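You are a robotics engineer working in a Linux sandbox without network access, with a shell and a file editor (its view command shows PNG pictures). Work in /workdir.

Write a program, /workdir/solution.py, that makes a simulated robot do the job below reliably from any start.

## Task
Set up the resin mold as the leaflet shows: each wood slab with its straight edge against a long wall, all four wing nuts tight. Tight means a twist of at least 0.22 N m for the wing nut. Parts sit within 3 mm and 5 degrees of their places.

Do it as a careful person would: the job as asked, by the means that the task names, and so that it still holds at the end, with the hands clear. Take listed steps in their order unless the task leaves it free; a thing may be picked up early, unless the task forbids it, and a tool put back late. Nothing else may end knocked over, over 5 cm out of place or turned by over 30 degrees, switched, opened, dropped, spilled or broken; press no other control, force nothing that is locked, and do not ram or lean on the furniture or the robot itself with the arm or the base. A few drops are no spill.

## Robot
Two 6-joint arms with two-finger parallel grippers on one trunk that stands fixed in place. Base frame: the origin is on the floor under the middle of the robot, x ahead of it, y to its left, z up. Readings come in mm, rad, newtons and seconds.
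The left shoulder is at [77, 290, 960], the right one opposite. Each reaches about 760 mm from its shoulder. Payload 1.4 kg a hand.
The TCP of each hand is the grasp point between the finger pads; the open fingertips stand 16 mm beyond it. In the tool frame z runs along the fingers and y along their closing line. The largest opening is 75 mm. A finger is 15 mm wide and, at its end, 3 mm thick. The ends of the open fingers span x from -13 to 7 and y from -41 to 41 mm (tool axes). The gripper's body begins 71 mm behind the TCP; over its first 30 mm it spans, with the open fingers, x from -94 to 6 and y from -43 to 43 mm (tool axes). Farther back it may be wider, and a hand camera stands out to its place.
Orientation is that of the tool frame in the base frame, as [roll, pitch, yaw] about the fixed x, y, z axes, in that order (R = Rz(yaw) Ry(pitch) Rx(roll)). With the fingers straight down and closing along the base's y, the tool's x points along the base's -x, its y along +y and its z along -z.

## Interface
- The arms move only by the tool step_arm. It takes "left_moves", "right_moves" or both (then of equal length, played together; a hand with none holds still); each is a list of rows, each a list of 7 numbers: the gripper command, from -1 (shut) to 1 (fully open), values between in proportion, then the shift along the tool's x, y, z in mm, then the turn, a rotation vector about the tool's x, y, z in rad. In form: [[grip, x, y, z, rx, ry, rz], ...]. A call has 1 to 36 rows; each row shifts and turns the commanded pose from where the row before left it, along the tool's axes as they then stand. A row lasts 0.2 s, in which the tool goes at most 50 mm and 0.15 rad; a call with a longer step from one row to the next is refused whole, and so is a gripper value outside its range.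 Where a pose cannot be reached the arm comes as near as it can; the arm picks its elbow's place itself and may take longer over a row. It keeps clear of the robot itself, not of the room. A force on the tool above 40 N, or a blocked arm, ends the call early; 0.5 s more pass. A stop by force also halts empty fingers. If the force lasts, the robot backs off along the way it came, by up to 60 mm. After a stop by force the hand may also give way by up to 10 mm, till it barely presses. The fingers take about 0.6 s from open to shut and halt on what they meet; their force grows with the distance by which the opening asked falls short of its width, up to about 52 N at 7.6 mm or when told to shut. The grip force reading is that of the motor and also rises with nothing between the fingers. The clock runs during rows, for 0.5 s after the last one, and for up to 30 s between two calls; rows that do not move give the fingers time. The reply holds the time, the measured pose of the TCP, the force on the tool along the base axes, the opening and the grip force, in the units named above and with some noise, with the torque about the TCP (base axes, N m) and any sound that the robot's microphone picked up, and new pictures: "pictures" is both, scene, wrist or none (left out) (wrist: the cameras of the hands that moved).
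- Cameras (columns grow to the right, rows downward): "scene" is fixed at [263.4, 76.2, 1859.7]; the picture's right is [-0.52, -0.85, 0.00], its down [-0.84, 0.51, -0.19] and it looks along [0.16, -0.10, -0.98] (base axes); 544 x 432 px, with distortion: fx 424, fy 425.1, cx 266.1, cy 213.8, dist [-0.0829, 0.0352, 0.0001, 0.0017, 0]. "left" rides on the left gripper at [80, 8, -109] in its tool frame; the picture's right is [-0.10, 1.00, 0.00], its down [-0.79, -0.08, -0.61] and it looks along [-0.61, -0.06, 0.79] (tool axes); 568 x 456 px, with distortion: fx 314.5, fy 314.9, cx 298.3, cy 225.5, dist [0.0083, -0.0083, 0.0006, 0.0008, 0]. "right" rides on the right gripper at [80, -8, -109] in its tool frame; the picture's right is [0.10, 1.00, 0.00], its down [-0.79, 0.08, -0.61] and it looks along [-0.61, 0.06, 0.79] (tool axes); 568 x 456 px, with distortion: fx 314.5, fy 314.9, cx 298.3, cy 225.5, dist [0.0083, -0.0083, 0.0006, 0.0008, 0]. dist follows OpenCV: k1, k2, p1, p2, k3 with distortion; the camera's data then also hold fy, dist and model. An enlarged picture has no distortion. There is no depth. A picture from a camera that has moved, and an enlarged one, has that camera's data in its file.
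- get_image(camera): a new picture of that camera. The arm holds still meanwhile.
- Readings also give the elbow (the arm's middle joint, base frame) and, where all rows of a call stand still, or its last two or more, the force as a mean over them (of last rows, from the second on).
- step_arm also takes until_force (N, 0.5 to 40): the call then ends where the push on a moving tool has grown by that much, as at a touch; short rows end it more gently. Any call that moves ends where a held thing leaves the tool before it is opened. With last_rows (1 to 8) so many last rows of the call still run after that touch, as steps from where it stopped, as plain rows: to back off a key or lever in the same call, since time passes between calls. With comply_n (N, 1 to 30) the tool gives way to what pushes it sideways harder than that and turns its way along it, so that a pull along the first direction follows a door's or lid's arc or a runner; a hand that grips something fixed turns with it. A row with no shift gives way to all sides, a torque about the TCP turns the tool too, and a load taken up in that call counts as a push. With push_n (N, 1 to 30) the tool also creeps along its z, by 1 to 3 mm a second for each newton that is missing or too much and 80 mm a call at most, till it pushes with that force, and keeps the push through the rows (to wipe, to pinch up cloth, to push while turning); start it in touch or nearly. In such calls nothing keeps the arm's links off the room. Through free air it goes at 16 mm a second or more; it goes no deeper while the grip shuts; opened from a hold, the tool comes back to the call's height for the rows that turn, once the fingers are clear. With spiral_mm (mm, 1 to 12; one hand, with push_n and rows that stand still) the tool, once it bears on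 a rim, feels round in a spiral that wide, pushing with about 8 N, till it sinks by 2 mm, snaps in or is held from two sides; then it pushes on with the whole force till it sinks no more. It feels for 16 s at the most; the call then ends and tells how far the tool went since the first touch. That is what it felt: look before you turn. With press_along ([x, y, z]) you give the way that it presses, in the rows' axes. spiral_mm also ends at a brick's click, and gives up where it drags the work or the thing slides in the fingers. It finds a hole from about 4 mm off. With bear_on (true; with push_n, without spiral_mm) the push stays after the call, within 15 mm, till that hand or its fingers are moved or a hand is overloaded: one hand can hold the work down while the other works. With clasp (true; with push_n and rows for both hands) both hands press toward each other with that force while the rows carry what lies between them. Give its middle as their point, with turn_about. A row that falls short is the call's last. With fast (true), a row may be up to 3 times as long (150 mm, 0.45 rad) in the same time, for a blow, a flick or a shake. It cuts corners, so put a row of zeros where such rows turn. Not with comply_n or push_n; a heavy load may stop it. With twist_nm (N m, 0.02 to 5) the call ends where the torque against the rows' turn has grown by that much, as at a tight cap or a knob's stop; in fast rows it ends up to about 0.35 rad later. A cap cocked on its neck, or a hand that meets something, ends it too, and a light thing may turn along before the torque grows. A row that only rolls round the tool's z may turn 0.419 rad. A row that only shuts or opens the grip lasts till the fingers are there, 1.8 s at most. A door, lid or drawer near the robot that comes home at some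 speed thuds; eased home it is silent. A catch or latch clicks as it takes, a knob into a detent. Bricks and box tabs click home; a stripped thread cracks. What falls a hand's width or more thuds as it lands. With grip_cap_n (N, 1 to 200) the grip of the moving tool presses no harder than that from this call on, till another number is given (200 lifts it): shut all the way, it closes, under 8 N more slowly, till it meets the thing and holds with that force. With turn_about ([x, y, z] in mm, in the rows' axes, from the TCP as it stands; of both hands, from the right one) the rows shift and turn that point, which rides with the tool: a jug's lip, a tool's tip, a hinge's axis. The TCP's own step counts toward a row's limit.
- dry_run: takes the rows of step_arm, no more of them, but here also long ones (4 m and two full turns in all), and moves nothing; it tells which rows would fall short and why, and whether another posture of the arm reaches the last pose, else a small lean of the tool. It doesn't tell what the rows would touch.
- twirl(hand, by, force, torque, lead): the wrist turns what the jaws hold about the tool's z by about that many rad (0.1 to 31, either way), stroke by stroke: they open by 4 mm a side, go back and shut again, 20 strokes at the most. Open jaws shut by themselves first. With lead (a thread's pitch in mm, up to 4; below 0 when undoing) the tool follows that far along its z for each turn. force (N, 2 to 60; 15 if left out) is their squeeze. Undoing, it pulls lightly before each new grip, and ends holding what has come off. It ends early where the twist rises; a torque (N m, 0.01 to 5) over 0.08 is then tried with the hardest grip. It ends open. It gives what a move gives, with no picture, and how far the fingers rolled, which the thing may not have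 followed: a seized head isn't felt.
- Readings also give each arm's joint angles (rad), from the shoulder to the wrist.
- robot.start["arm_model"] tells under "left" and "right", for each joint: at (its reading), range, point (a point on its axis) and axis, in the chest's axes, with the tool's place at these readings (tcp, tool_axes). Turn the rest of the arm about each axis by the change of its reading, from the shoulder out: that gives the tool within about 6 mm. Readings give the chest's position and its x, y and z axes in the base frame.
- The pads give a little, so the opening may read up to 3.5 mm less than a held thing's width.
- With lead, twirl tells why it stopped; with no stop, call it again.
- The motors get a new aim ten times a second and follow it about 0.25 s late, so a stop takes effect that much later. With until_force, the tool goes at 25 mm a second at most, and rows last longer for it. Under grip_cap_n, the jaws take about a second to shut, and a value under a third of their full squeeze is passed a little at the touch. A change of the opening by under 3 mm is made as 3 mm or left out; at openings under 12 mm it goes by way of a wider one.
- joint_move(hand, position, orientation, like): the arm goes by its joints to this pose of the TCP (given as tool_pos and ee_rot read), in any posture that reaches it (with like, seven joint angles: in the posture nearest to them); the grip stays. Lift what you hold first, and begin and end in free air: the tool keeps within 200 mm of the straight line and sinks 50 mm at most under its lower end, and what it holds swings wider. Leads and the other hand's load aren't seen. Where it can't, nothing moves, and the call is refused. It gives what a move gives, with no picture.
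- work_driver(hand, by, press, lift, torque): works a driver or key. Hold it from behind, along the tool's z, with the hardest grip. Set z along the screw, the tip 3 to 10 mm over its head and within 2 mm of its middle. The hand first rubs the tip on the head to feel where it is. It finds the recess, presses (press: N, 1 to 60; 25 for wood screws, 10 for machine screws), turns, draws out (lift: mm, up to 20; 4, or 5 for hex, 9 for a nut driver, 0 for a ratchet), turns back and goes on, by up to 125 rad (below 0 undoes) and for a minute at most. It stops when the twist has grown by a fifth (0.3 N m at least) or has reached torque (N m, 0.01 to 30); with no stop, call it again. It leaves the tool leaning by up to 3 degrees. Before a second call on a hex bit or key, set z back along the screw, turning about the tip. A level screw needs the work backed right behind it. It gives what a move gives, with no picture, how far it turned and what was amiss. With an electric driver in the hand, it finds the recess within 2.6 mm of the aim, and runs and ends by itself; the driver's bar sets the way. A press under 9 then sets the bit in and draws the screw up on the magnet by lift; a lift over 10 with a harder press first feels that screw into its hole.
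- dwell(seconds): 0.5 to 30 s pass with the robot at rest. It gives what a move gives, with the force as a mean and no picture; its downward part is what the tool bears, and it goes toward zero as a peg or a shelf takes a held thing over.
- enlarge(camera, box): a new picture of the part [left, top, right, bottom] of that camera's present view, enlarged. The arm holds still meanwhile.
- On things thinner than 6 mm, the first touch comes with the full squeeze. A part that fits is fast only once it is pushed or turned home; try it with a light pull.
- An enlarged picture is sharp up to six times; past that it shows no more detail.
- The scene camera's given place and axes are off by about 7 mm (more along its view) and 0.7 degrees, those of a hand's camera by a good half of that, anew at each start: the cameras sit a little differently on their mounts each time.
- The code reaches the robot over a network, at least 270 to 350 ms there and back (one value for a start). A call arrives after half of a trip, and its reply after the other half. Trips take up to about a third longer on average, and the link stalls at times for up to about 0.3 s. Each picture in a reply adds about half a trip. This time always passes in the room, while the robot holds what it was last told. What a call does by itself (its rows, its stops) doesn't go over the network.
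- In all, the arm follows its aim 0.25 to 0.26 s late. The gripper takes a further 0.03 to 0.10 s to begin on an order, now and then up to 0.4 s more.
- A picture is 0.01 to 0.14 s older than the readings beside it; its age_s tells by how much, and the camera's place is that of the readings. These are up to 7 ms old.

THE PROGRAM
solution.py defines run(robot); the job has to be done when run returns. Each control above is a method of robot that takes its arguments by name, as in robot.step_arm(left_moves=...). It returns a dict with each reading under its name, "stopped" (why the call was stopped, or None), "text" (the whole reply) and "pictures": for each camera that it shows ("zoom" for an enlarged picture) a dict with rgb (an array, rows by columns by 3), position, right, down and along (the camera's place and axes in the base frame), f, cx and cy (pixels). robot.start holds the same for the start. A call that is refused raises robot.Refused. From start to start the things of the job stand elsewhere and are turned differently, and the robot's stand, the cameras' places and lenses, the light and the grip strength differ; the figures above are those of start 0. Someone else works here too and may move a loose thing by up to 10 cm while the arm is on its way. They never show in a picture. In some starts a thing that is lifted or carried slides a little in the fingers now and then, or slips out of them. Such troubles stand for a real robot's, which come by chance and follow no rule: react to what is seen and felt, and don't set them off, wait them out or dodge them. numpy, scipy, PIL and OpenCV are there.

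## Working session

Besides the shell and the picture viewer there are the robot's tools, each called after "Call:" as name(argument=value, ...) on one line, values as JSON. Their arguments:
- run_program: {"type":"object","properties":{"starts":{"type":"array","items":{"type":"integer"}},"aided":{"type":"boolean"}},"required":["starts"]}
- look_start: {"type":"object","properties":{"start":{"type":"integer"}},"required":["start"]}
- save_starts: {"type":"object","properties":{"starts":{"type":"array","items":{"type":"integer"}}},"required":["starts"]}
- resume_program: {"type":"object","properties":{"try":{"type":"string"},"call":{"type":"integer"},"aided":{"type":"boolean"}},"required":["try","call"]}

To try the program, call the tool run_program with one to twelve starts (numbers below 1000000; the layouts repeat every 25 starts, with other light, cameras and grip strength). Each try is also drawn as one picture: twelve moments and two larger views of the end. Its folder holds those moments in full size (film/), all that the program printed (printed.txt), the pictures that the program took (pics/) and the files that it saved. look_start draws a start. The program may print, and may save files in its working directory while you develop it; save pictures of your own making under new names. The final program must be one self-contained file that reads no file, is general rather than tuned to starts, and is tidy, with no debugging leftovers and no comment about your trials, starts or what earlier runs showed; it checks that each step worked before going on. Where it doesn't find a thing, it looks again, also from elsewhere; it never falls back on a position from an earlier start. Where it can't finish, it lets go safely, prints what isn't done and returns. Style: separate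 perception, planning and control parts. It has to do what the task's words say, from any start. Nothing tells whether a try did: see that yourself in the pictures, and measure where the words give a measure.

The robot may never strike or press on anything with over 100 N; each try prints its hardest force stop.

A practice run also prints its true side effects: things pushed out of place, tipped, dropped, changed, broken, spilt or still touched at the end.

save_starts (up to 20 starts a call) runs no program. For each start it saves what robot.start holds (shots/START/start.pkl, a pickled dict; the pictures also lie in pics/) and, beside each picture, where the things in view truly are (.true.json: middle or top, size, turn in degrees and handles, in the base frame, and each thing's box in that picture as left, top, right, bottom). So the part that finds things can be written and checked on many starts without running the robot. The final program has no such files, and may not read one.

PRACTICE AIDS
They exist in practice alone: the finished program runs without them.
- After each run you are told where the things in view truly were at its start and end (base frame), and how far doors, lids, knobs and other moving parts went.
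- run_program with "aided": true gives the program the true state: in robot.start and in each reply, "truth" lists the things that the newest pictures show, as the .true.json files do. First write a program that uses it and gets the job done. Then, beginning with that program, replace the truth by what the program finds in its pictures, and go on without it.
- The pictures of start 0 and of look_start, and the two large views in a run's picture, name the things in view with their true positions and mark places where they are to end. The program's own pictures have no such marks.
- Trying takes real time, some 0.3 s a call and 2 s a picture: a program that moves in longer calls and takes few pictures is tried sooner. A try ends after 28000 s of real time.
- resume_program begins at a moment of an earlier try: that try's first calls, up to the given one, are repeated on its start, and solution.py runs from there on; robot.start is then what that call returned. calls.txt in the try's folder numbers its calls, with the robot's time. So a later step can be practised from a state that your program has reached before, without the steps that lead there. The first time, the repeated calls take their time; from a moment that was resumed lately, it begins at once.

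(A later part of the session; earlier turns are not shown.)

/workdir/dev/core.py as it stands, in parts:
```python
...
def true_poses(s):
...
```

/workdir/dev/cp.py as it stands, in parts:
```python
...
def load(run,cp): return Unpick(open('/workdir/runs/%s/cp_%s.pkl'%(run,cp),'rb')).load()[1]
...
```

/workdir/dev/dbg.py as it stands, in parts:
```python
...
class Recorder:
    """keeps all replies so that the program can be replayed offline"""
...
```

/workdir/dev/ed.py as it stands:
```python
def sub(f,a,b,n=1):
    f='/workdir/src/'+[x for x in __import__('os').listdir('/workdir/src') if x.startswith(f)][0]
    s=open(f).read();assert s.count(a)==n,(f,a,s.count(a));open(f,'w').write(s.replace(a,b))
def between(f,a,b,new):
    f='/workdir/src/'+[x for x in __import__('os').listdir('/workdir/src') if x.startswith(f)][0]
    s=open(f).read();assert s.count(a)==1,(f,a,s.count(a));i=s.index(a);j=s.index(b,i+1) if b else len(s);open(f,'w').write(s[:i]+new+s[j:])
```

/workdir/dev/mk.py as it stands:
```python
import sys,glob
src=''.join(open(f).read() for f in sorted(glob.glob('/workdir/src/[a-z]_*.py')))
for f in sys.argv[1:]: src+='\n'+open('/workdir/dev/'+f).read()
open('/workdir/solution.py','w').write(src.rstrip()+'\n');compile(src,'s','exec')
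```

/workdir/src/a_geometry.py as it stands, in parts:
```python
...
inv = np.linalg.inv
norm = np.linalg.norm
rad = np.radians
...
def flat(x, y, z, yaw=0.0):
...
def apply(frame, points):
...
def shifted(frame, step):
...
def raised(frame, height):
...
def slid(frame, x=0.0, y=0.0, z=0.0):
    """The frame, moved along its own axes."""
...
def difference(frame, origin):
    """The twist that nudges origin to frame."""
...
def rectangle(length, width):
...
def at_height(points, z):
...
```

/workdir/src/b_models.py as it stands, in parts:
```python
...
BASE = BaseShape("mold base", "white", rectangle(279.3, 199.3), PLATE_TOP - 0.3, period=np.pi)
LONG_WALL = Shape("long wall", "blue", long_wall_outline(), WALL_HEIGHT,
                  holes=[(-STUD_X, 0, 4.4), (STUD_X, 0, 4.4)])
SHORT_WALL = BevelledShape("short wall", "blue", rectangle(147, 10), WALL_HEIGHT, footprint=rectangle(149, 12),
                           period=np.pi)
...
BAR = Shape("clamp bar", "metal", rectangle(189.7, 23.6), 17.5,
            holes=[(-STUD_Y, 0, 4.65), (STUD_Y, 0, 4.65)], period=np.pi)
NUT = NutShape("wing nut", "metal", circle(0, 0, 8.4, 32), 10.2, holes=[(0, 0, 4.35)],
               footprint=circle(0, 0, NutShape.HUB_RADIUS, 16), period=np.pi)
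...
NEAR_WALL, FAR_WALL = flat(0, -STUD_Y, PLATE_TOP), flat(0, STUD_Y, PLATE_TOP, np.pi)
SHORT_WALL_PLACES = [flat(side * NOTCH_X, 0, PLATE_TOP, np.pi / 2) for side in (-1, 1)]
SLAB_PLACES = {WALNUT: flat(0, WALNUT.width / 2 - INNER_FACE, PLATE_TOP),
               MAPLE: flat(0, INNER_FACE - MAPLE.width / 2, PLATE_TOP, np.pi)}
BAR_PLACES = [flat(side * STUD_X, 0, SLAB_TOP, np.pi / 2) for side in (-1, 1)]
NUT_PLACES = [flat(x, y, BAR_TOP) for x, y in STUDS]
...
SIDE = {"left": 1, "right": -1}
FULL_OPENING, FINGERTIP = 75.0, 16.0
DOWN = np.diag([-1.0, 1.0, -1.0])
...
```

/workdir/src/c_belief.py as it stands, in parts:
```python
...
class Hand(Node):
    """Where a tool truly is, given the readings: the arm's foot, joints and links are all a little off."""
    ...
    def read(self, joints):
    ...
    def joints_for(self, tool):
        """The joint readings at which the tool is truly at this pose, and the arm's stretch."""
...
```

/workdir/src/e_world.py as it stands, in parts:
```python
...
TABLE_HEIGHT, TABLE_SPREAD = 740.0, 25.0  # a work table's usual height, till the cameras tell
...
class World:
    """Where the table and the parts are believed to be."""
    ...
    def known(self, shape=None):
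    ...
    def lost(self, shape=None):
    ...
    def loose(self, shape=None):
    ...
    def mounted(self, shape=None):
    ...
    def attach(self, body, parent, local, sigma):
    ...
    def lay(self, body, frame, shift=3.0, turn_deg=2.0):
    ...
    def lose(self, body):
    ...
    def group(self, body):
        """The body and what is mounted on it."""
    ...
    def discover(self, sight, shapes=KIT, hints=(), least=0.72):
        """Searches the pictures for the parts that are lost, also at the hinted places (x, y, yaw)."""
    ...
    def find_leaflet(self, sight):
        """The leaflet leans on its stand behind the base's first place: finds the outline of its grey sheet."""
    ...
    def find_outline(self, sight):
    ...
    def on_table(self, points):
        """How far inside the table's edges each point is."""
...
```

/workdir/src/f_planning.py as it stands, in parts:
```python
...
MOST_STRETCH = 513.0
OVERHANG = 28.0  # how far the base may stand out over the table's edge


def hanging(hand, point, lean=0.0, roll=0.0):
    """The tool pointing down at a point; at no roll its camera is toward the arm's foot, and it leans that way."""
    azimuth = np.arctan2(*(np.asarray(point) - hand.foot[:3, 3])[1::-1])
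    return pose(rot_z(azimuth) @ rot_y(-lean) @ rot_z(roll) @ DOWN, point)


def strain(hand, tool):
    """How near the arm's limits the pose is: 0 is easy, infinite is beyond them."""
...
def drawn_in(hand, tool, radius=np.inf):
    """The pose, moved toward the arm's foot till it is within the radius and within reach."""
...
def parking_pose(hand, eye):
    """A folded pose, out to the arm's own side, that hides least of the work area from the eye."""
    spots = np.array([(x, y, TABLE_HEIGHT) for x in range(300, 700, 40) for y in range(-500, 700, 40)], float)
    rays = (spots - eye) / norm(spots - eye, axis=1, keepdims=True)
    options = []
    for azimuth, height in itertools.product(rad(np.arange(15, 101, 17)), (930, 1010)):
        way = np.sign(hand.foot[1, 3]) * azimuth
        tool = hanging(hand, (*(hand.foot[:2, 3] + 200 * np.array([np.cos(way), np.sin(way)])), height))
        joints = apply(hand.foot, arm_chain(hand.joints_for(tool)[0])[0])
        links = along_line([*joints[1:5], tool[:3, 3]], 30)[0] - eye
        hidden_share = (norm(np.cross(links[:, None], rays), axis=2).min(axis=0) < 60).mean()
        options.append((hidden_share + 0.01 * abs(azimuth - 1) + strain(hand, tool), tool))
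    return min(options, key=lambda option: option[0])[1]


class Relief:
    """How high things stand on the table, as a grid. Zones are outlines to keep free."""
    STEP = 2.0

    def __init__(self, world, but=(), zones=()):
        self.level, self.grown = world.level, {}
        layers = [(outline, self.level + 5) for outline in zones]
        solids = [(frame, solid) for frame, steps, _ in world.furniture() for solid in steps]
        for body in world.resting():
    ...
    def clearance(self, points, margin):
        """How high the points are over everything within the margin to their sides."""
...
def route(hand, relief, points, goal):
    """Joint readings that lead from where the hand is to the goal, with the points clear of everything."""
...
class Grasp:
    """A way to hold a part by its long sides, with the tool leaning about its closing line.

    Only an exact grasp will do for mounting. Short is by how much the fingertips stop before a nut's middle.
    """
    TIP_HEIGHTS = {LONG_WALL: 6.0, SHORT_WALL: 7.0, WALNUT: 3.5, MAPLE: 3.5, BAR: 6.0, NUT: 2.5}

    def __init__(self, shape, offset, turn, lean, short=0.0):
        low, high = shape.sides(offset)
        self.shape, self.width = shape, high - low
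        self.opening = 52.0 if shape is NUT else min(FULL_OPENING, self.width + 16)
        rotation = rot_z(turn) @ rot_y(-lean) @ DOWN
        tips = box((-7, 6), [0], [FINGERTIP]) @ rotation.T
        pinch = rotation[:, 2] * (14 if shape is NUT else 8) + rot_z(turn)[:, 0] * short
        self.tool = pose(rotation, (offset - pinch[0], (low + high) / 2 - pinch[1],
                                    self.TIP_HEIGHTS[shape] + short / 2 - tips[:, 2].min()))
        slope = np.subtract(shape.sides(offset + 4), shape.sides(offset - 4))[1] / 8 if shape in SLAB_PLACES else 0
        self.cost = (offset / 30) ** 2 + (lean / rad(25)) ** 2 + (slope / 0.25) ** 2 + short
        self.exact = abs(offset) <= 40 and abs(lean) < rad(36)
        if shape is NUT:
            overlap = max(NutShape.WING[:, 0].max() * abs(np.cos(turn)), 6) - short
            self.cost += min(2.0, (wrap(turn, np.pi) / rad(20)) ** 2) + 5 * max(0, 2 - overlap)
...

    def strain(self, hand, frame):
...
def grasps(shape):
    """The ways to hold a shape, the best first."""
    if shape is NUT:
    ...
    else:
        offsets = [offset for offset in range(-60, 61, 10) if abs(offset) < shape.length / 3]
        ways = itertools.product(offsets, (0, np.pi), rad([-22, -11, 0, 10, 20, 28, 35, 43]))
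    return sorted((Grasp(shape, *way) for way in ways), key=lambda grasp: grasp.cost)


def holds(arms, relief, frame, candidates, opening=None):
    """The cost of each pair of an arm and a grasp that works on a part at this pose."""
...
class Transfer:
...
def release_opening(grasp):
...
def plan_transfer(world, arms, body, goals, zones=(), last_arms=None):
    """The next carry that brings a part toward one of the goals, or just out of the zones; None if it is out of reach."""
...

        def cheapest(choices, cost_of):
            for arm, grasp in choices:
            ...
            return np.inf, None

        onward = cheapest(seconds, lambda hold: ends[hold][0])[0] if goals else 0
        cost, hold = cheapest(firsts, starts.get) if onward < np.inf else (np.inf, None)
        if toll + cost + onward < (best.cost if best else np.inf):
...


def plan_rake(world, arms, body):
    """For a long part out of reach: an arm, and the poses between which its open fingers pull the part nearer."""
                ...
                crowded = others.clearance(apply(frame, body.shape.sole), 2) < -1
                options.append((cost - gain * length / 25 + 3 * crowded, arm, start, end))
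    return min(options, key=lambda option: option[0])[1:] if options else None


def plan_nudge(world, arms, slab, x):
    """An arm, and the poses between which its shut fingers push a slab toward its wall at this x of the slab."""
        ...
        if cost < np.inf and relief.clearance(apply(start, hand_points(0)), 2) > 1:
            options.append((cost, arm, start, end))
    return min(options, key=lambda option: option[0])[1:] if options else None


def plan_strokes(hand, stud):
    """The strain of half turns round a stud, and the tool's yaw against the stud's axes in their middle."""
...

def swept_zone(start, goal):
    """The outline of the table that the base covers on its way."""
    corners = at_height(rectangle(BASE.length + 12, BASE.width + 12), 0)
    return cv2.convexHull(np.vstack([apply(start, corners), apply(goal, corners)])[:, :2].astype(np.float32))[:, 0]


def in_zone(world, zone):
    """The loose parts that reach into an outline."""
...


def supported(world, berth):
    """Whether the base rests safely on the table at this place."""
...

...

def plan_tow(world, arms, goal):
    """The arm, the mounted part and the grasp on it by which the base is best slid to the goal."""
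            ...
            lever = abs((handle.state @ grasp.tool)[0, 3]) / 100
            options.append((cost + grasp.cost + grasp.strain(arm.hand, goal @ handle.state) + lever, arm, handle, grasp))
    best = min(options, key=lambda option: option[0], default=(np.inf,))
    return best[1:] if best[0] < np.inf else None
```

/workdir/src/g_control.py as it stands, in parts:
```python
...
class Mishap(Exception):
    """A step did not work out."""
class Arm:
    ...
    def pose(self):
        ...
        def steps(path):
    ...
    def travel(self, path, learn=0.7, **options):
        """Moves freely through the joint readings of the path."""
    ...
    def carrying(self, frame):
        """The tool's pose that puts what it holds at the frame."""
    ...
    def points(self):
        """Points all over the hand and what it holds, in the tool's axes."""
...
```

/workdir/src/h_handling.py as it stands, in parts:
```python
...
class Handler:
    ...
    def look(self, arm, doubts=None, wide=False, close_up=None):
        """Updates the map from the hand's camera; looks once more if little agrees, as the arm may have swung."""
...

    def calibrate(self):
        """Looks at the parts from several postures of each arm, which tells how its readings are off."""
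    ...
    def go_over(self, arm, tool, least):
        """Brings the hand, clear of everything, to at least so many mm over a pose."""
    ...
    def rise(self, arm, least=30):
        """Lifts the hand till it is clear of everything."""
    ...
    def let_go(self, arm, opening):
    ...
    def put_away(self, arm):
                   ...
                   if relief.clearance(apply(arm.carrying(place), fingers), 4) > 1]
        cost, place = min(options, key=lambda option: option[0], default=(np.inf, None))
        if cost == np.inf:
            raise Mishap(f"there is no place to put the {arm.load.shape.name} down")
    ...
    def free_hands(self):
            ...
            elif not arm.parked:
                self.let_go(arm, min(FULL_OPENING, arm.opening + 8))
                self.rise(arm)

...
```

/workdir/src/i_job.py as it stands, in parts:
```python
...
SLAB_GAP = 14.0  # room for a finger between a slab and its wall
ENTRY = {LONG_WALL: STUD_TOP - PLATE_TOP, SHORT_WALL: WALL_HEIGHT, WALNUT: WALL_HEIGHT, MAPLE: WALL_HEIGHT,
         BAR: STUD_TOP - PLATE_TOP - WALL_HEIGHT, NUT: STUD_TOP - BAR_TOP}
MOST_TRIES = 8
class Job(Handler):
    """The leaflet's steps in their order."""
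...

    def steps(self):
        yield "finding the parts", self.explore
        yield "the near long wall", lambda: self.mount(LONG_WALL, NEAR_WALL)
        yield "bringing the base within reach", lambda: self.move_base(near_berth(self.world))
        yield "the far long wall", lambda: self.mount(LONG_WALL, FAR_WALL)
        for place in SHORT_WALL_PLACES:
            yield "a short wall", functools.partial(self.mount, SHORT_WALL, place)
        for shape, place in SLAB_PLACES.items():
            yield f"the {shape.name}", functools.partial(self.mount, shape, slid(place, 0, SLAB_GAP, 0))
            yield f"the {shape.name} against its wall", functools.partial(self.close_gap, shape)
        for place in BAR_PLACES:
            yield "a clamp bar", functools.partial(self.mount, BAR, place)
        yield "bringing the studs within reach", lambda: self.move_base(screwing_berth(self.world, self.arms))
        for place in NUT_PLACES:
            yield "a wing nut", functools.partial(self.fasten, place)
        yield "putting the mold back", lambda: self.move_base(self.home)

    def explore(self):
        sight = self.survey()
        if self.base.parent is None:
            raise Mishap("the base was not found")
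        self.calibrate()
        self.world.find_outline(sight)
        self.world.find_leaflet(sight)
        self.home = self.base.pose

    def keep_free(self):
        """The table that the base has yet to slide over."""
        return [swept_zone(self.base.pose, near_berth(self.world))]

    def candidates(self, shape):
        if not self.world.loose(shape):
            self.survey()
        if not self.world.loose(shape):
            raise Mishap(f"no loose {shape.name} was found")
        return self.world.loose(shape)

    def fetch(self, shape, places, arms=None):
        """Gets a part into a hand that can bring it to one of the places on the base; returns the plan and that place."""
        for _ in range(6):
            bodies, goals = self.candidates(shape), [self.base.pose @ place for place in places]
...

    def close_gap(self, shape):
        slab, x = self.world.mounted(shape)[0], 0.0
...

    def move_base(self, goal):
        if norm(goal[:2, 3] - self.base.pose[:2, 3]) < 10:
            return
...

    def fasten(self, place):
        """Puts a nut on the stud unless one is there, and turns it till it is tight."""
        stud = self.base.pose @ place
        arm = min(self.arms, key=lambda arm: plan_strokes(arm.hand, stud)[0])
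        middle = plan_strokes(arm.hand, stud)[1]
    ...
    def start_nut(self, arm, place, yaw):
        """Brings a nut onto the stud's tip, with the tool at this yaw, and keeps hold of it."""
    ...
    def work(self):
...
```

```bash
cd /workdir && cat > /tmp/e1.py <<'EOF'
exec(open('/workdir/dev/ed.py').read())
sub('f_',"OVERHANG = 28.0  # how far the base may stand out over the table's edge",
 "OVERHANG = 13.0  # how far the base may stand out over the table's edge, with its feet still on the table")
between('f_','def swept_zone','def in_zone','''def swept_zone(start, goal):
    """The outline of the table that the base covers on its way, with room for a finger round it."""
    corners = at_height(rectangle(BASE.length + 36, BASE.width + 36), 0)
    return cv2.convexHull(np.vstack([apply(start, corners), apply(goal, corners)])[:, :2].astype(np.float32))[:, 0]


''')
between('f_','def supported','def plan_tow','''def supported(world, berth, slack=0.0):
    """Whether the base rests safely on the table at this place."""
    corners = BASE.outline + [0, OVERHANG + slack] * (BASE.outline < 0)
    return world.on_table(apply(berth, at_height(corners, 0))).min() > 0


def near_berth(world, y):
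    """The place for the base at this y that is as near the arms as the table's edge allows, or None."""
    berths = (flat(x, y, world.level, -np.pi / 2) for x in np.arange(400, 520, 2.0))
    return next((berth for berth in berths if supported(world, berth)), None)


def screwing_berth(world, arms):
    """The nearest place for the base, along the table's edge, at which an arm can turn round every stud."""
    options = []
    for berth in (near_berth(world, y) for y in np.arange(-320, 321, 20)):
        if berth is not None:
            worst = max(min(plan_strokes(arm.hand, berth @ place)[0] for arm in arms) for place in NUT_PLACES)
            crowd = len(in_zone(world, swept_zone(world.base.pose, berth)))
            options.append((3 * worst + abs(berth - world.base.pose)[1, 3] / 150 + 5 * crowd, berth))
    return cheapest(options)


''')
sub('f_','''def hanging(hand''','''def cheapest(options):
    """Of options (cost, choice), the cheapest choice whose cost is finite, or None."""
    cost, choice = min(options, key=lambda option: option[0], default=(np.inf, None))
    return choice if cost < np.inf else None


def hanging(hand''')
sub('f_','''        def cheapest(choices, cost_of):''','''        def first_fit(choices, cost_of):''')
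sub('f_','onward = cheapest(seconds','onward = first_fit(seconds')
sub('f_','cost, hold = cheapest(firsts','cost, hold = first_fit(firsts')
sub('f_','''    return min(options, key=lambda option: option[0])[1]


class Relief''','''    return cheapest(options)


class Relief''')
sub('f_','''options.append((cost - gain * length / 25 + 3 * crowded, arm, start, end))
    return min(options, key=lambda option: option[0])[1:] if options else None''','''options.append((cost - gain * length / 25 + 3 * crowded, (arm, start, end)))
    return cheapest(options)''')
sub('f_','''            options.append((cost, arm, start, end))
    return min(options, key=lambda option: option[0])[1:] if options else None''','''            options.append((cost, (arm, start, end)))
    return cheapest(options)''')
sub('f_','''            options.append((cost + grasp.cost + grasp.strain(arm.hand, goal @ handle.state) + lever, arm, handle, grasp))
    best = min(options, key=lambda option: option[0], default=(np.inf,))
    return best[1:] if best[0] < np.inf else None''','''            cost += grasp.cost + grasp.strain(arm.hand, goal @ handle.state) + lever
            options.append((cost, (arm, handle, grasp)))
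    return cheapest(options)''')
sub('h_','''        cost, place = min(options, key=lambda option: option[0], default=(np.inf, None))
        if cost == np.inf:''','''        place = cheapest(options)
        if place is None:''')
EOF
python /tmp/e1.py; cat > /tmp/s.py <<'EOF'
exec(open('/workdir/dev/core.py').read())
h=Hand(pose(position=(60,300,960)))
for x in (400,404,412,420,426,432):
    for y in (240,280,300):
        b=flat(x,y,740,-np.pi/2)
        print(x,y,[round(plan_strokes(h,b@p)[0],2) for p in NUT_PLACES], [round(h.joints_for(b@p@flat(0,0,42,plan_strokes(h,b@p)[1])@pose(DOWN))[1]) for p in NUT_PLACES])
EOF
python /tmp/s.py; cat dev/data.py
```

```text
400 240 [0.0, 0.0, 0.0, np.float64(0.03)] [304, 329, 459, 475]
400 280 [0.0, 0.0, 0.0, 0.0] [307, 316, 461, 466]
400 300 [0.0, 0.0, 0.0, 0.0] [311, 311, 463, 463]
404 240 [0.0, 0.0, 0.0, np.float64(0.09)] [308, 333, 463, 479]
404 280 [0.0, 0.0, 0.0, np.float64(0.0)] [311, 319, 465, 470]
404 300 [0.0, 0.0, 0.0, 0.0] [314, 314, 467, 467]
412 240 [0.0, 0.0, np.float64(0.0), np.float64(0.3)] [316, 339, 471, 486]
412 280 [0.0, 0.0, np.float64(0.01), np.float64(0.07)] [318, 326, 472, 478]
412 300 [0.0, 0.0, np.float64(0.02), np.float64(0.02)] [322, 322, 475, 475]
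420 240 [0.0, 0.0, np.float64(0.08), np.float64(0.64)] [323, 346, 478, 494]
420 280 [0.0, 0.0, np.float64(0.12), np.float64(0.26)] [326, 334, 480, 485]
420 300 [0.0, 0.0, np.float64(0.17), np.float64(0.17)] [329, 329, 482, 482]
426 240 [0.0, 0.0, np.float64(0.23), np.float64(0.98)] [329, 352, 484, 500]
426 280 [0.0, 0.0, np.float64(0.28), np.float64(0.5)] [331, 339, 486, 491]
426 300 [0.0, 0.0, np.float64(0.37), np.float64(0.37)] [335, 335, 488, 488]
432 240 [0.0, 0.0, np.float64(0.45), np.float64(1.38)] [334, 357, 490, 505]
432 280 [0.0, 0.0, np.float64(0.53), np.float64(0.8)] [337, 345, 492, 497]
432 300 [0.0, 0.0, np.float64(0.64), np.float64(0.64)] [340, 340, 494, 494]
import pickle,cv2,numpy as np,json,glob,re
def load(s,run='007'):
    D=pickle.load(open(f'/workdir/runs/{run}_start{s}/D.pkl','rb'))
    for d in D: d['rgb']=cv2.imdecode(d['rgb'],1)
    return D
def truth(s):
    th={}
    for c in ['scene','left','right']:
        for t in json.load(open(f'/workdir/shots/{s%25}/pics/000_{c}.true.json'))['things']:
            th[(t['name'],tuple(t['centre']))]=t
    return list(th.values())
def sheet(ims,cols,sc=1,out='a'):
    ims=[cv2.resize(i,None,fx=sc,fy=sc,interpolation=cv2.INTER_AREA if sc<1 else cv2.INTER_CUBIC) for i in ims]
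    ims=[np.dstack([i]*3) if i.ndim==2 else i for i in ims]
    H=max(i.shape[0] for i in ims);W=max(i.shape[1] for i in ims)
    ims=[np.pad(i,((0,H-i.shape[0]),(0,W-i.shape[1]),(0,0))) for i in ims]
    while len(ims)%cols: ims.append(np.zeros((H,W,3),np.uint8))
    cv2.imwrite('/workdir/view/'+out+'.png',np.vstack([np.hstack(ims[i:i+cols]) for i in range(0,len(ims),cols)])[:,:,::-1])
```

```bash
cd /workdir && cat > /tmp/e2.py <<'EOF'
exec(open('/workdir/dev/ed.py').read())
between('f_','def swept_zone','def in_zone','''def surround(body_shape, frame, margin):
    """The corners of a rectangle on the table round a part at this pose."""
    corners = rectangle(body_shape.length + 2 * margin, body_shape.width + 2 * margin)
    return apply(frame, at_height(corners, 0))[:, :2].astype(np.float32)


def swept_zone(start, goal):
    """The outline of the table that the base covers on its way, with room for a finger round its goal."""
    return cv2.convexHull(np.vstack([surround(BASE, start, 3), surround(BASE, goal, 18)]))[:, 0]


''')
sub('f_','body_shape','shape',3)
sub('f_','''def plan_tow(''','''def plan_retreat(world, arms, body):
    """The nearest place for the base that leaves room for the fingers round a loose part."""
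    base, start = world.base, world.base.state
    try:
        for step in sorted(itertools.product(range(-240, 241, 30), (-30, 0, 30)), key=norm)[1:]:
            base.state = slid(start, *step)
            berth, zone = base.pose, cv2.convexHull(np.vstack([surround(BASE, frame, 0) for frame in (start, base.state)]))
            if (supported(world, berth, 5) and not in_zone(world, zone)
                    and holds(arms, Relief(world), body.pose, grasps(body.shape))):
                return berth
        return None
    finally:
        base.state = start


def plan_tow(''')
sub('f_','''class Relief:''','''def lookouts(hand):
    """Poses from which the hand's camera sees, by turns, all of the table that the arm can reach."""
    for (radius, lean), azimuth in itertools.product(((390, 5), (240, -10)), rad([-40, -5, 30, 65])):
        way = np.sign(hand.foot[1, 3]) * azimuth
        point = (*(hand.foot[:2, 3] + radius * np.array([np.cos(way), np.sin(way)])), TABLE_HEIGHT + 190)
        yield hanging(hand, point, rad(lean))


class Relief:''')
sub('h_','''    def calibrate(self):''','''    def search(self, shape):
        """Looks for a lost part: with the scene camera, then all over the table with those of the hands."""
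        count = len(self.world.lost(shape))
        self.survey()
        for arm in self.arms:
            for tool in lookouts(arm.hand):
                if len(self.world.lost(shape)) < count:
                    return
                arm.order = FULL_OPENING
                self.go_over(arm, tool, 0)
                self.world.discover(self.look(arm), [shape], least=0.62)

    def calibrate(self):''')
sub('h_','''                self.let_go(arm, min(FULL_OPENING, arm.opening + 8))
                self.rise(arm)''','''                self.let_go(arm, min(FULL_OPENING, arm.opening + 8))
                self.rise(arm, 0)''')
between('i_','    def steps(self)','    def close_gap','''    def steps(self):
        yield "finding the parts", self.explore
        yield "the near long wall", functools.partial(self.mount, LONG_WALL, NEAR_WALL)
        yield "the far long wall", functools.partial(self.mount, LONG_WALL, FAR_WALL)
        for place in SHORT_WALL_PLACES:
            yield "a short wall", functools.partial(self.mount, SHORT_WALL, place)
        for shape, place in SLAB_PLACES.items():
            yield f"the {shape.name}", functools.partial(self.mount, shape, slid(place, 0, SLAB_GAP, 0))
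            yield f"the {shape.name} against its wall", functools.partial(self.close_gap, shape)
        for place in BAR_PLACES:
            yield "a clamp bar", functools.partial(self.mount, BAR, place)
        for place in NUT_PLACES:
            yield "a wing nut", functools.partial(self.fasten, place)
        yield "putting the mold back", lambda: self.move_base(self.home)

    def explore(self):
        sight = self.survey()
        if self.base.parent is None:
            self.search(BASE)
        if self.base.parent is None:
            raise Mishap("the base was not found")
        self.calibrate()
        self.world.find_outline(sight)
        self.world.find_leaflet(sight)
        self.home = self.base.pose

    # ---- making room ----
    def berth(self):
        """Where the base is to be while parts are fitted."""
        berth = near_berth(self.world, self.base.pose[1, 3])
        return self.base.pose if berth is None else berth

    def move_base(self, goal):
        """Slides the base to the goal, once nothing lies in its way."""
        for _ in range(8):
            if norm(difference(goal, self.base.pose) * [1, 1, 0, 0, 0, 100]) < 14:
                return
            if self.world.lost():
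                self.survey()
            zone = swept_zone(self.base.pose, goal)
            in_the_way = in_zone(self.world, zone)
            if in_the_way:
                self.carry_off(in_the_way, zone)
            else:
                self.tow(goal)
        raise Mishap("the base did not get to its place")

    def carry_off(self, bodies, zone):
        plan = self.pick(bodies, [], [zone])
        if plan is not None:
            self.set_down(plan.arm, plan.place)

    def make_way(self, body):
        """Does something about a part that no hand can take: moves what is too near it, or pulls it nearer."""
        world, zone = self.world, surround(body.shape, body.pose, 45)
        for other in in_zone(world, zone):
            if (other is not body and holds(self.arms, Relief(world, [other]), body.pose, grasps(body.shape))
                    and plan_transfer(world, self.arms, other, [], [zone])):
                return self.carry_off([other], zone)
        boxed_in = holds(self.arms, Relief(world, world.group(self.base)), body.pose, grasps(body.shape))
        berth = plan_retreat(world, self.arms, body) if boxed_in else None
        return self.rake(body) if berth is None else self.tow(berth)

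    # ---- the steps ----
    def pick(self, bodies, goals, zones, arms=None):
        """Takes the part that is best carried toward a goal and returns the plan; or makes way for one and returns None."""
        plans = [plan_transfer(self.world, self.arms, body, goals, zones, arms) for body in bodies]
        plan = cheapest([(plan.cost, plan) for plan in plans if plan])
        if plan is not None:
            log('plan', plan.body.shape.name, plan.arm.name, plan.final, plan.cost, plan.body.pose[:2, 3], plan.place[:2, 3])
            self.take(plan.arm, plan.body, plan.grasp)
        elif any(holds(self.arms, Relief(self.world), body.pose, grasps(body.shape)) for body in bodies):
            raise Mishap(f"there is no room to put the {bodies[0].shape.name} down")
        else:
            self.make_way(min(bodies, key=lambda body: body.pose[0, 3]))
        return plan

    def fetch(self, shape, places, arms=None):
        """Gets a part into a hand that can bring it to one of the places on the base; returns the plan and that place."""
        for _ in range(6):
            if not self.world.loose(shape):
                self.search(shape)
            if not self.world.loose(shape):
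                raise Mishap(f"no loose {shape.name} was found")
            goals = [self.base.pose @ place for place in places]
            plan = self.pick(self.world.loose(shape), goals, [swept_zone(self.base.pose, self.berth())], arms)
            if plan is not None and plan.final:
                return plan, next(place for place, goal in zip(places, goals) if goal is plan.place)
            if plan is not None:
                self.set_down(plan.arm, plan.place)
        raise Mishap(f"no way was found to bring a {shape.name}")

    def mount(self, shape, place):
        if self.world.mounted(LONG_WALL) and norm(difference(self.berth(), self.base.pose) * [1, 0, 0, 0, 0, 100]) > 40:
            self.move_base(self.berth())
        plan, local = self.fetch(shape, [place @ flat(0, 0, 0, turn) for turn in np.arange(0, 6, shape.period)])
        self.insert(plan.arm, local, ENTRY[shape])
        self.leave_mounted(plan.arm, local, release_opening(plan.grasp))

''')
between('i_','''    def move_base(self, goal):
        if norm''','    def fasten','')
sub('i_','''        stud = self.base.pose @ place
''','''        if screwing_strain(self.arms, self.base.pose) > 1.3:
            self.move_base(screwing_berth(self.world, self.arms))
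        stud = self.base.pose @ place
''')
between('f_','def screwing_berth','def plan_retreat','''def screwing_strain(arms, berth):
    """The strain of turning round the hardest of the studs, with the base at this place."""
    return max(min(plan_strokes(arm.hand, berth @ place)[0] for arm in arms) for place in NUT_PLACES)


def screwing_berth(world, arms):
    """The nearest place for the base, along the table's edge, at which an arm can turn round every stud."""
    options = [(1000, world.base.pose)]
    for berth in (near_berth(world, y) for y in np.arange(-320, 321, 20)):
        if berth is not None:
            crowd = len(in_zone(world, swept_zone(world.base.pose, berth)))
            options.append((3 * screwing_strain(arms, berth) + abs(berth - world.base.pose)[1, 3] / 150 + 5 * crowd, berth))
    return cheapest(options)


''')
EOF
python /tmp/e2.py
cat > dev/sim.py <<'EOF'
# offline: the job's planning with teleporting skills.  sim.py layouts... ; MOVE=seed moves parts at random
exec(open('/workdir/dev/core.py').read())
import os
def log(*a): pass
def checkpoint(*a): pass
class A:
    def __init__(s,n): s.name=n;s.hand=Hand(pose(position=(60,300*SIDE[n],960)));s.load=None;s.parked=True
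class Sim(Job):
    def __init__(s,start,seed):
        s.world=W=World();s.arms=[A(n) for n in SIDE];s.base=W.base;s.done=1;s.out=[];s.rng=np.random.default_rng(seed*100+start);s.seed=seed
        for sh,P in true_poses(start): W.lay(W.lost(sh)[0],P)
        bx,by=W.base.pose[:2,3];W.leaflet=flat(bx+135,by,740);W.outline=np.array([(bx-238,by-550),(bx-238,by+550),(bx+330,by+550),(bx+330,by-550)]);s.home=W.base.pose
    def shuffle(s,body):
        W=s.world;P=body.pose;R=Relief(W,[body])
        for _ in range(50):
            a=s.rng.uniform(0,6.3);Q=shifted(P,s.rng.uniform(30,100)*np.array([np.cos(a),np.sin(a),0]))@flat(0,0,0,s.rng.uniform(-.4,.4))
            if R.clearance(apply(Q,np.vstack([body.shape.sole,body.shape.sole*.5])),2)>-1 and W.on_table(apply(Q,body.shape.sole*.6)).min()>5 and min(norm(Q[:2,3]-a.hand.foot[:2,3]) for a in s.arms)<715:
                W.lay(body,Q);s.out.append('~');raise Mishap('moved')
    def take(s,arm,body,grasp):
        if s.seed and s.rng.random()<.25: s.shuffle(body)
        s.out.append(body.shape.name[:2]+arm.name[0].upper());s.world.attach(body,arm.hand,inv(grasp.tool),np.zeros(6));arm.load=body
    def set_down(s,arm,place): s.world.lay(arm.load,place);arm.load=None;s.out[-1]+='>'
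    def insert(s,*a): pass
    def leave_mounted(s,arm,local,o): s.world.attach(arm.load,s.base,local,np.zeros(6));arm.load=None
    def close_gap(s,shape):
        slab=s.world.mounted(shape)[0]
        if plan_nudge(s.world,s.arms,slab,0) is None: raise Mishap('no nudge')
        slab.state=SLAB_PLACES[shape]
    def tow(s,goal):
        if plan_tow(s.world,s.arms,goal) is None: raise Mishap('no tow')
        s.world.lay(s.base,goal);s.out.append('T(%d,%d)'%tuple(goal[:2,3]))
    def rake(s,body):
        p=plan_rake(s.world,s.arms,body)
        if p is None: raise Mishap('no rake '+body.shape.name+str(body.pose[:2,3]))
        w=(p[2]-p[1])[:3,3];s.world.lay(body,shifted(body.pose,w*(1-25/norm(w))));s.out.append('rake')
    def survey(s): pass
    def search(s,shape): pass
    def fasten(s,place):
        if screwing_strain(s.arms,s.base.pose)>1.3: s.move_base(screwing_berth(s.world,s.arms))
        stud=s.base.pose@place;arm=min(s.arms,key=lambda arm:plan_strokes(arm.hand,stud)[0]);s.start_nut(arm,place,plan_strokes(arm.hand,stud)[1]+np.pi/2)
    def offset(s,*a): return np.zeros(6)
    def free_hands(s): pass
    def withdraw(s): pass
    def persist(s,step):
        for attempt in range(MOST_TRIES):
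            try: step();return True
            except Mishap as m:
                if str(m)!='moved': s.out.append('!!'+str(m));s.draw();return False
        return False
    def draw(s):
        im=np.full((750,1600,3),255,np.uint8);c=lambda P:np.int32(np.c_[850-P[:,1],900-P[:,0]])
        cv2.polylines(im,[c(s.world.outline)],True,(0,0,0))
        for b in s.world.known(): cv2.polylines(im,[c(apply(b.pose,at_height(b.shape.footprint,0)))],True,(200,0,0) if b.parent is s.base else (0,0,200))
        cv2.imwrite('/workdir/view/sim.png',im[100:700,200:1500])
if __name__=='__main__':
  for st in map(int,sys.argv[1:]):
    t=time.time();J=Sim(st,int(os.environ.get('MOVE',0)));J.work();print(st,'%ds'%(time.time()-t),' '.join(J.out),flush=True)
EOF
(python dev/sim.py $(seq 0 12) > /tmp/o1 2>&1 &  python dev/sim.py $(seq 13 24) > /tmp/o2 2>&1; wait); cat /tmp/o1 /tmp/o2
```

```text
0 49s loL shR> shL> T(420,0) loL> loL shL shR waR> waR maR clL clL T(420,300) wiR> wiL wiR> wiL wiR> wiL wiR> wiL T(570,0)
1 44s loL shL> shL> T(420,150) loL shL shL waL maR clL clL T(420,300) wiR> wiL wiR> wiL wiR> wiL wiR> wiL T(570,150)
2 46s loL shL> shR> T(420,100) loL shL shR waR> waR maR clL rake clL T(420,300) wiR> wiL wiR> wiL wiR> wiL wiR> wiL T(570,100)
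3 55s loL shL> shR> T(420,100) loL shL shR waR> waR maR clL clL T(420,300) wiR> wiL wiR> wiL wiR> wiL wiR> wiL T(570,100)
4 44s loL shR> shL> T(420,0) loL> loL shL shR waR> waR maR clL clL T(420,300) wiR> wiL wiR> wiL wiR> wiL wiR> wiL T(570,0)
5 28s loL shL> shL> T(420,150) loL shL shR waR maR clL rake clL T(420,300) wiR> wiL wiR> wiL wiR> wiL wiR> wiL T(570,150)
6 43s loL shR> shL> T(420,50) loL> loL shL shR waR> waR maR clL clL T(420,300) wiR> wiL wiR> wiL wiR> wiL wiR> wiL T(570,50)
7 50s loL shL> shR> T(420,0) loL> loL shL shR waR> waR maR clL clL T(420,300) wiR> wiL wiR> wiL wiR> wiL wiR> wiL T(570,0)
8 47s loL shR> shL> T(420,0) loL> loL shL shR waR> waR maR clL clL T(420,300) wiR> wiL wiR> wiL wiR> wiL wiR> wiL T(570,0)
9 40s loL shL> shL> T(420,50) loL> loL shL shL waR> waR maR clL clL T(420,300) wiR> wiL wiR> wiL wiR> wiL wiR> wiL T(570,50)
10 39s loL shL> shR> T(420,0) loL> loL shL shR waR> waR maR> maR clL rake clL T(420,300) wiR> wiL wiR> wiL wiR> wiL wiR> wiL T(570,0)
11 41s loL shR> shL> T(420,50) loL> loL shL shR waR> waR maR clL clL T(420,300) wiR> wiL wiR> wiL wiR> wiL wiR> wiL T(570,50)
12 35s loL shL> shR> T(420,150) loL shL shR waL maR clL clL T(420,300) wiR> wiL wiR> wiL wiR> wiL wiR> wiL T(570,150)
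13 35s loL shL> shL> T(400,200) loL shL shL waL maR> maL clL clL wiR> wiL wiR> wiL wiR> wiL wiR> wiL T(520,200)
14 49s loL shL> shR> T(420,0) loL shL shR waR> waR maR clL clL T(420,300) wiR> wiL wiR> wiL wiR> wiL wiR> wiL T(570,0)
15 50s loL shR> shL> T(420,50) loL> loL shL shR waR> waR maR clL clL T(420,300) wiR> wiL wiR> wiL wiR> wiL wiR> wiL T(570,50)
16 54s loL shL> shR> T(420,0) loL> loL shL shR waR> waR maR clL rake clL T(420,300) wiR> wiL wiR> wiL wiR> wiL wiR> wiL T(570,0)
17 51s loL shR> shL> T(420,0) loL> loL shL shR waR> waR maR clL clL T(420,300) wiR> wiL wiR> wiL wiR> wiL wiR> wiL T(570,0)
18 38s loL shR> shL> T(420,50) loL shL shR waR> waR maR clL clL T(420,300) wiR> wiL wiR> wiL wiR> wiL wiR> wiL T(570,50)
19 32s loL shL> shR> T(420,0) loL> loL shL shR waR> waR maR clL clL> clL T(420,-300) wiR wiR> wiR wiR> wiR wiR> wiR T(570,0)
20 43s loL shL> shR> T(420,50) loL> loL shL shR waR> waR maR clL clL T(420,300) wiR> wiL wiR> wiL wiR> wiL wiR> wiL T(570,50)
21 30s loL shL> T(400,200) loL shL shL waL maL clL clL wiR> wiL wiR> wiL wiR> wiL wiR> wiL T(470,200)
22 48s loL shL> shR> T(420,0) loL> loL shL shR waR> waR maR clL clL T(420,300) wiR> wiL wiR> wiL wiR> wiL wiR> wiL T(570,0)
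23 44s loL shR> shL> T(420,0) loL shL shR waR> waR maR clL clL T(420,300) wiR> wiL wiR> wiL wiR> wiL wiR> wiL T(570,0)
24 41s loL shL> shR> T(420,0) loL> loL shL shR waR> waR maR clL clL T(420,300) wiR> wiL wiR> wiL wiR> wiL wiR> wiL T(570,0)
```

```bash
cd /workdir && (MOVE=1 python dev/sim.py $(seq 0 12) > /tmp/o1 2>&1 &  MOVE=1 python dev/sim.py $(seq 13 24) > /tmp/o2 2>&1; wait) & sleep 570; cat /tmp/o1 /tmp/o2 | sed 's/wiR> wiL/W/g'
```

```text
0 43s loL shR> shL> T(420,0) ~ loL> loL ~ shL shR waR> waR maR clL clL T(420,300) W W W W T(570,0)
1 44s loL shL> shL> T(420,150) loL shL shL waL maR clL ~ ~ clL T(420,300) wiR> ~ wiL W wiR> ~ wiL W T(570,150)
2 49s ~ loL shL> ~ shR> ~ T(420,100) loL ~ shL shR waR> waR maR ~ clL rake ~ clL T(420,300) ~ wiR> ~ wiL W W wiR> ~ wiL T(570,100)
3 74s loL ~ ~ shL> shR> T(420,100) loL ~ shL ~ shR ~ waR> ~ waR> waR maR clL ~ clL T(420,300) W W ~ ~ W W T(570,100)
4 61s loL shR> ~ shL> T(420,0) loL> loL shL ~ shR waR> waR maR clL clL T(420,300) ~ W W W wiR> ~ wiL T(570,0)
5 35s loL shL> ~ shR> T(420,150) loL shL shR waR maR ~ clL rake clL T(420,300) W W ~ W W T(570,150)
6 61s loL ~ shL> ~ ~ shR> T(420,50) loL> loL ~ ~ shL ~ shR waR> waR maR ~ clL ~ clL T(420,300) W ~ W ~ wiR> ~ wiL W T(570,50)
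7 57s loL shL> shR> T(420,0) loL> loL ~ shL shR waR> ~ ~ waR maR clL clL T(420,300) W W ~ wiR> ~ W W T(570,0)
8 49s loL shR> ~ shL> T(420,0) loL> loL shL shR waR> waR ~ ~ maR clL clL T(420,300) W W W ~ W T(570,0)
9 60s loL shL> shL> T(420,50) loL> loL ~ shL shL waR> waR ~ ~ maR ~ clL ~ rake clL T(420,300) ~ W W ~ wiR> ~ wiL wiR> ~ ~ W T(570,50)
13 44s ~ ~ loL ~ shL> ~ shL> T(400,200) loL shL shL waL maR> maL clL ~ clL W ~ ~ ~ W W wiR> ~ wiL T(520,200)
14 57s loL ~ ~ ~ shR> shL> T(420,0) loL shL shR waR> waR ~ maR ~ clL clL T(420,300) ~ W wiR> ~ wiL W wiR> ~ W T(570,0)
15 42s loL shR> shL> T(420,50) loL> ~ ~ loL ~ shL shR ~ waR> waR maR ~ clL clL T(420,300) W ~ W W W T(570,50)
Not done: a short wall, the walnut slab, the walnut slab against its wall, the maple slab, the maple slab against its wall, a clamp bar, a clamp bar, a wing nut, a wing nut, a wing nut, a wing nut, putting the mold back
16 4s ~ loL shL> shR> T(420,0) loL> ~ loL ~ shL ~ !!no rake short wall[ 474.01 -348.78]
17 83s loL ~ ~ ~ shL> shR> T(420,0) loL> loL ~ shL ~ ~ shR waR> waR maR ~ ~ ~ clL clL T(420,300) ~ ~ W W W W T(570,0)
18 104s loL shR> shL> T(420,50) ~ loL shL shR ~ waR> waR maR clL clL T(420,300) wiR> ~ wiR> ~ ~ ~ wiR> ~ wiL ~ W W ~ W T(570,50)
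19 46s loL shL> shR> T(420,0) ~ ~ loL> ~ ~ loL ~ shL ~ shR waR> waR maR ~ clL clL> clL T(420,-300) ~ wiR ~ wiR> wiR wiR> wiR wiR> ~ ~ ~ wiR T(570,0)
20 74s loL ~ shL> shR> T(420,50) loL> loL shL ~ shR waR> ~ waR maR clL clL T(420,300) W ~ wiR> ~ wiR> ~ W wiR> ~ ~ ~ wiL W T(570,50)
21 42s loL shL> T(400,200) loL shL shL waL maL clL ~ clL W W W ~ W T(470,200)
22 50s loL ~ shL> shR> T(420,0) ~ loL> loL ~ shL shR ~ waR> waR ~ ~ maR clL ~ clL T(420,300) W W W W T(570,0)
```

```bash
cd /workdir && sleep 150; tail -n 4 /tmp/o1 | sed 's/wiR> wiL/W/g'; tail -n 3 /tmp/o2 | sed 's/wiR> wiL/W/g'; MOVE=1 python dev/sim.py 16 | tail -1
```

```text
8 49s loL shR> ~ shL> T(420,0) loL> loL shL shR waR> waR ~ ~ maR clL clL T(420,300) W W W ~ W T(570,0)
9 60s loL shL> shL> T(420,50) loL> loL ~ shL shL waR> waR ~ ~ maR ~ clL ~ rake clL T(420,300) ~ W W ~ wiR> ~ wiL wiR> ~ ~ W T(570,50)
10 77s loL shL> shR> T(420,0) loL> ~ ~ ~ ~ loL ~ shL shR waR> waR maR> maR clL rake ~ clL T(420,300) ~ W ~ W wiR> ~ W W T(570,0)
11 99s ~ loL shR> ~ shL> T(420,50) loL> loL ~ shL shR waR> waR ~ ~ ~ maR clL ~ rake clL T(420,300) W ~ wiR> ~ wiL ~ wiR> ~ W W T(570,50)
22 50s loL ~ shL> shR> T(420,0) ~ loL> loL ~ shL shR ~ waR> waR ~ ~ maR clL ~ clL T(420,300) W W W W T(570,0)
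23 73s loL ~ shR> shL> T(420,0) loL shL shR waR> ~ waR maR ~ clL clL T(420,300) W wiR> ~ W W ~ ~ W T(570,0)
24 89s loL shL> shR> T(420,0) loL> loL shL ~ shR waR> waR maR ~ ~ ~ clL clL T(420,300) ~ W W ~ W ~ wiR> ~ ~ wiL T(570,0)
16 7s ~ loL shL> shR> T(420,0) loL> ~ loL ~ shL ~ !!no rake short wall[ 474.01 -348.78]
```

View /workdir/view/sim.png

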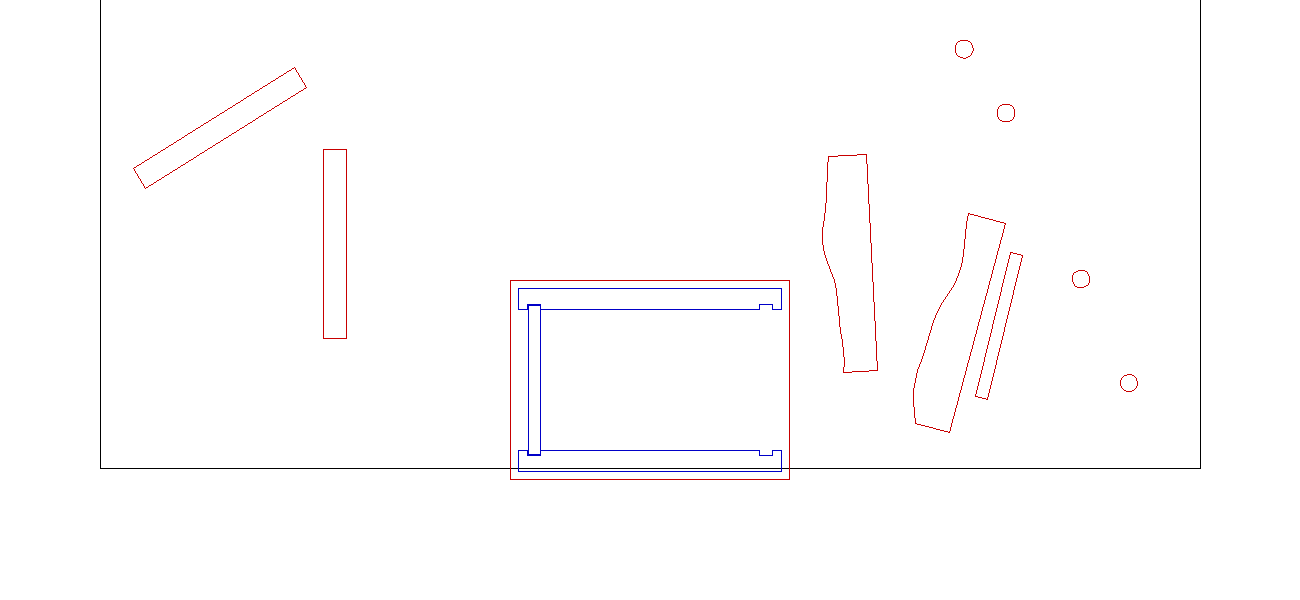

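```bash
cd /workdir && cat > /tmp/e3.py <<'EOF'
exec(open('/workdir/dev/ed.py').read())
sub('f_','''    Only an exact grasp will do for mounting. Short is by how much the fingertips stop before a nut's middle.
''','''    Only an exact grasp will do for mounting. Short is by how much the fingertips stop before a nut's middle,
    room by how much the fingers open wider than the part.
''')
sub('f_','lean, short=0.0):','lean, short=0.0, room=16.0):')
sub('f_','min(FULL_OPENING, self.width + 16)','self.width + room')
sub('f_','(slope / 0.25) ** 2 + short','(slope / 0.25) ** 2 + short + 16 - room')
sub('f_','''        ways = itertools.product(offsets, (0, np.pi), rad([-22, -11, 0, 10, 20, 28, 35, 43]))
''','''        ways = [*itertools.product(offsets, (0, np.pi), rad([-22, -11, 0, 10, 20, 28, 35, 43])),
                *itertools.product(offsets[::2], (0, np.pi), rad([0, 20, 35]), [0], [5])]
''')
EOF
python /tmp/e3.py;  MOVE=1 python dev/sim.py 16 | tail -1
cat > dev/x11.py <<'EOF'
# drop experiment: how do parts land?
def run(robot):
    J=Job(Recorder(robot));J.explore();W=J.world;rng=np.random.default_rng(int(abs(robot.start['left_tool_pos'][0])*10))
    call=J.rig.call;state={'k':None}
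    def patched(control,**k):
        if state['k'] is not None and control=='step_arm':
            key=[x for x in k if x.endswith('_moves')][0];n=state['k'];k[key]=[r if i<n else [1.0,*r[1:]] for i,r in enumerate(k[key][:n+2])];state['k']=None
        return call(control,**k)
    J.rig.call=patched
    for i,shape in enumerate([SHORT_WALL,NUT,NUT,SHORT_WALL,LONG_WALL,NUT,BAR,NUT,SHORT_WALL,NUT,LONG_WALL,NUT,BAR,SHORT_WALL,NUT,NUT]):
        try:
            plans=[p for b in W.loose(shape) if (p:=plan_transfer(W,J.arms,b,[],[surround(shape,b.pose,70)]))]
            if not plans: continue
            p=plans[rng.integers(len(plans))];arm=p.arm;J.take(arm,p.body,p.grasp)
            h=rng.uniform(10,70);tool=drawn_in(arm.hand,raised(arm.carrying(p.place),h+35))
            path=route(arm.hand,Relief(W),arm.points(),tool)
            state['k']=int(rng.integers(2,6));arm.travel(path);arm.aim=arm.joints;arm.order=75.;z=arm.load.pose[2,3]-740;xy=arm.load.pose[:2,3]
            W.lose(arm.load);arm.load=None;J.rise(arm,50);sight=J.look(arm);n=len(W.lost(shape));J.survey()
            print('drop',shape.name,'h %.0f'%z,xy,'found' if len(W.lost(shape))<n else 'NOT FOUND')
        except Mishap as m: print('mishap',m);J.rig.call=call;J.free_hands();J.rig.call=patched
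    J.withdraw()
EOF
python dev/mk.py dbg.py x11.py
```

```text
16 10s ~ loL shL> shR> T(420,0) loL> ~ loL ~ shL ~ !!no rake short wall[ 474.01 -348.78]
```

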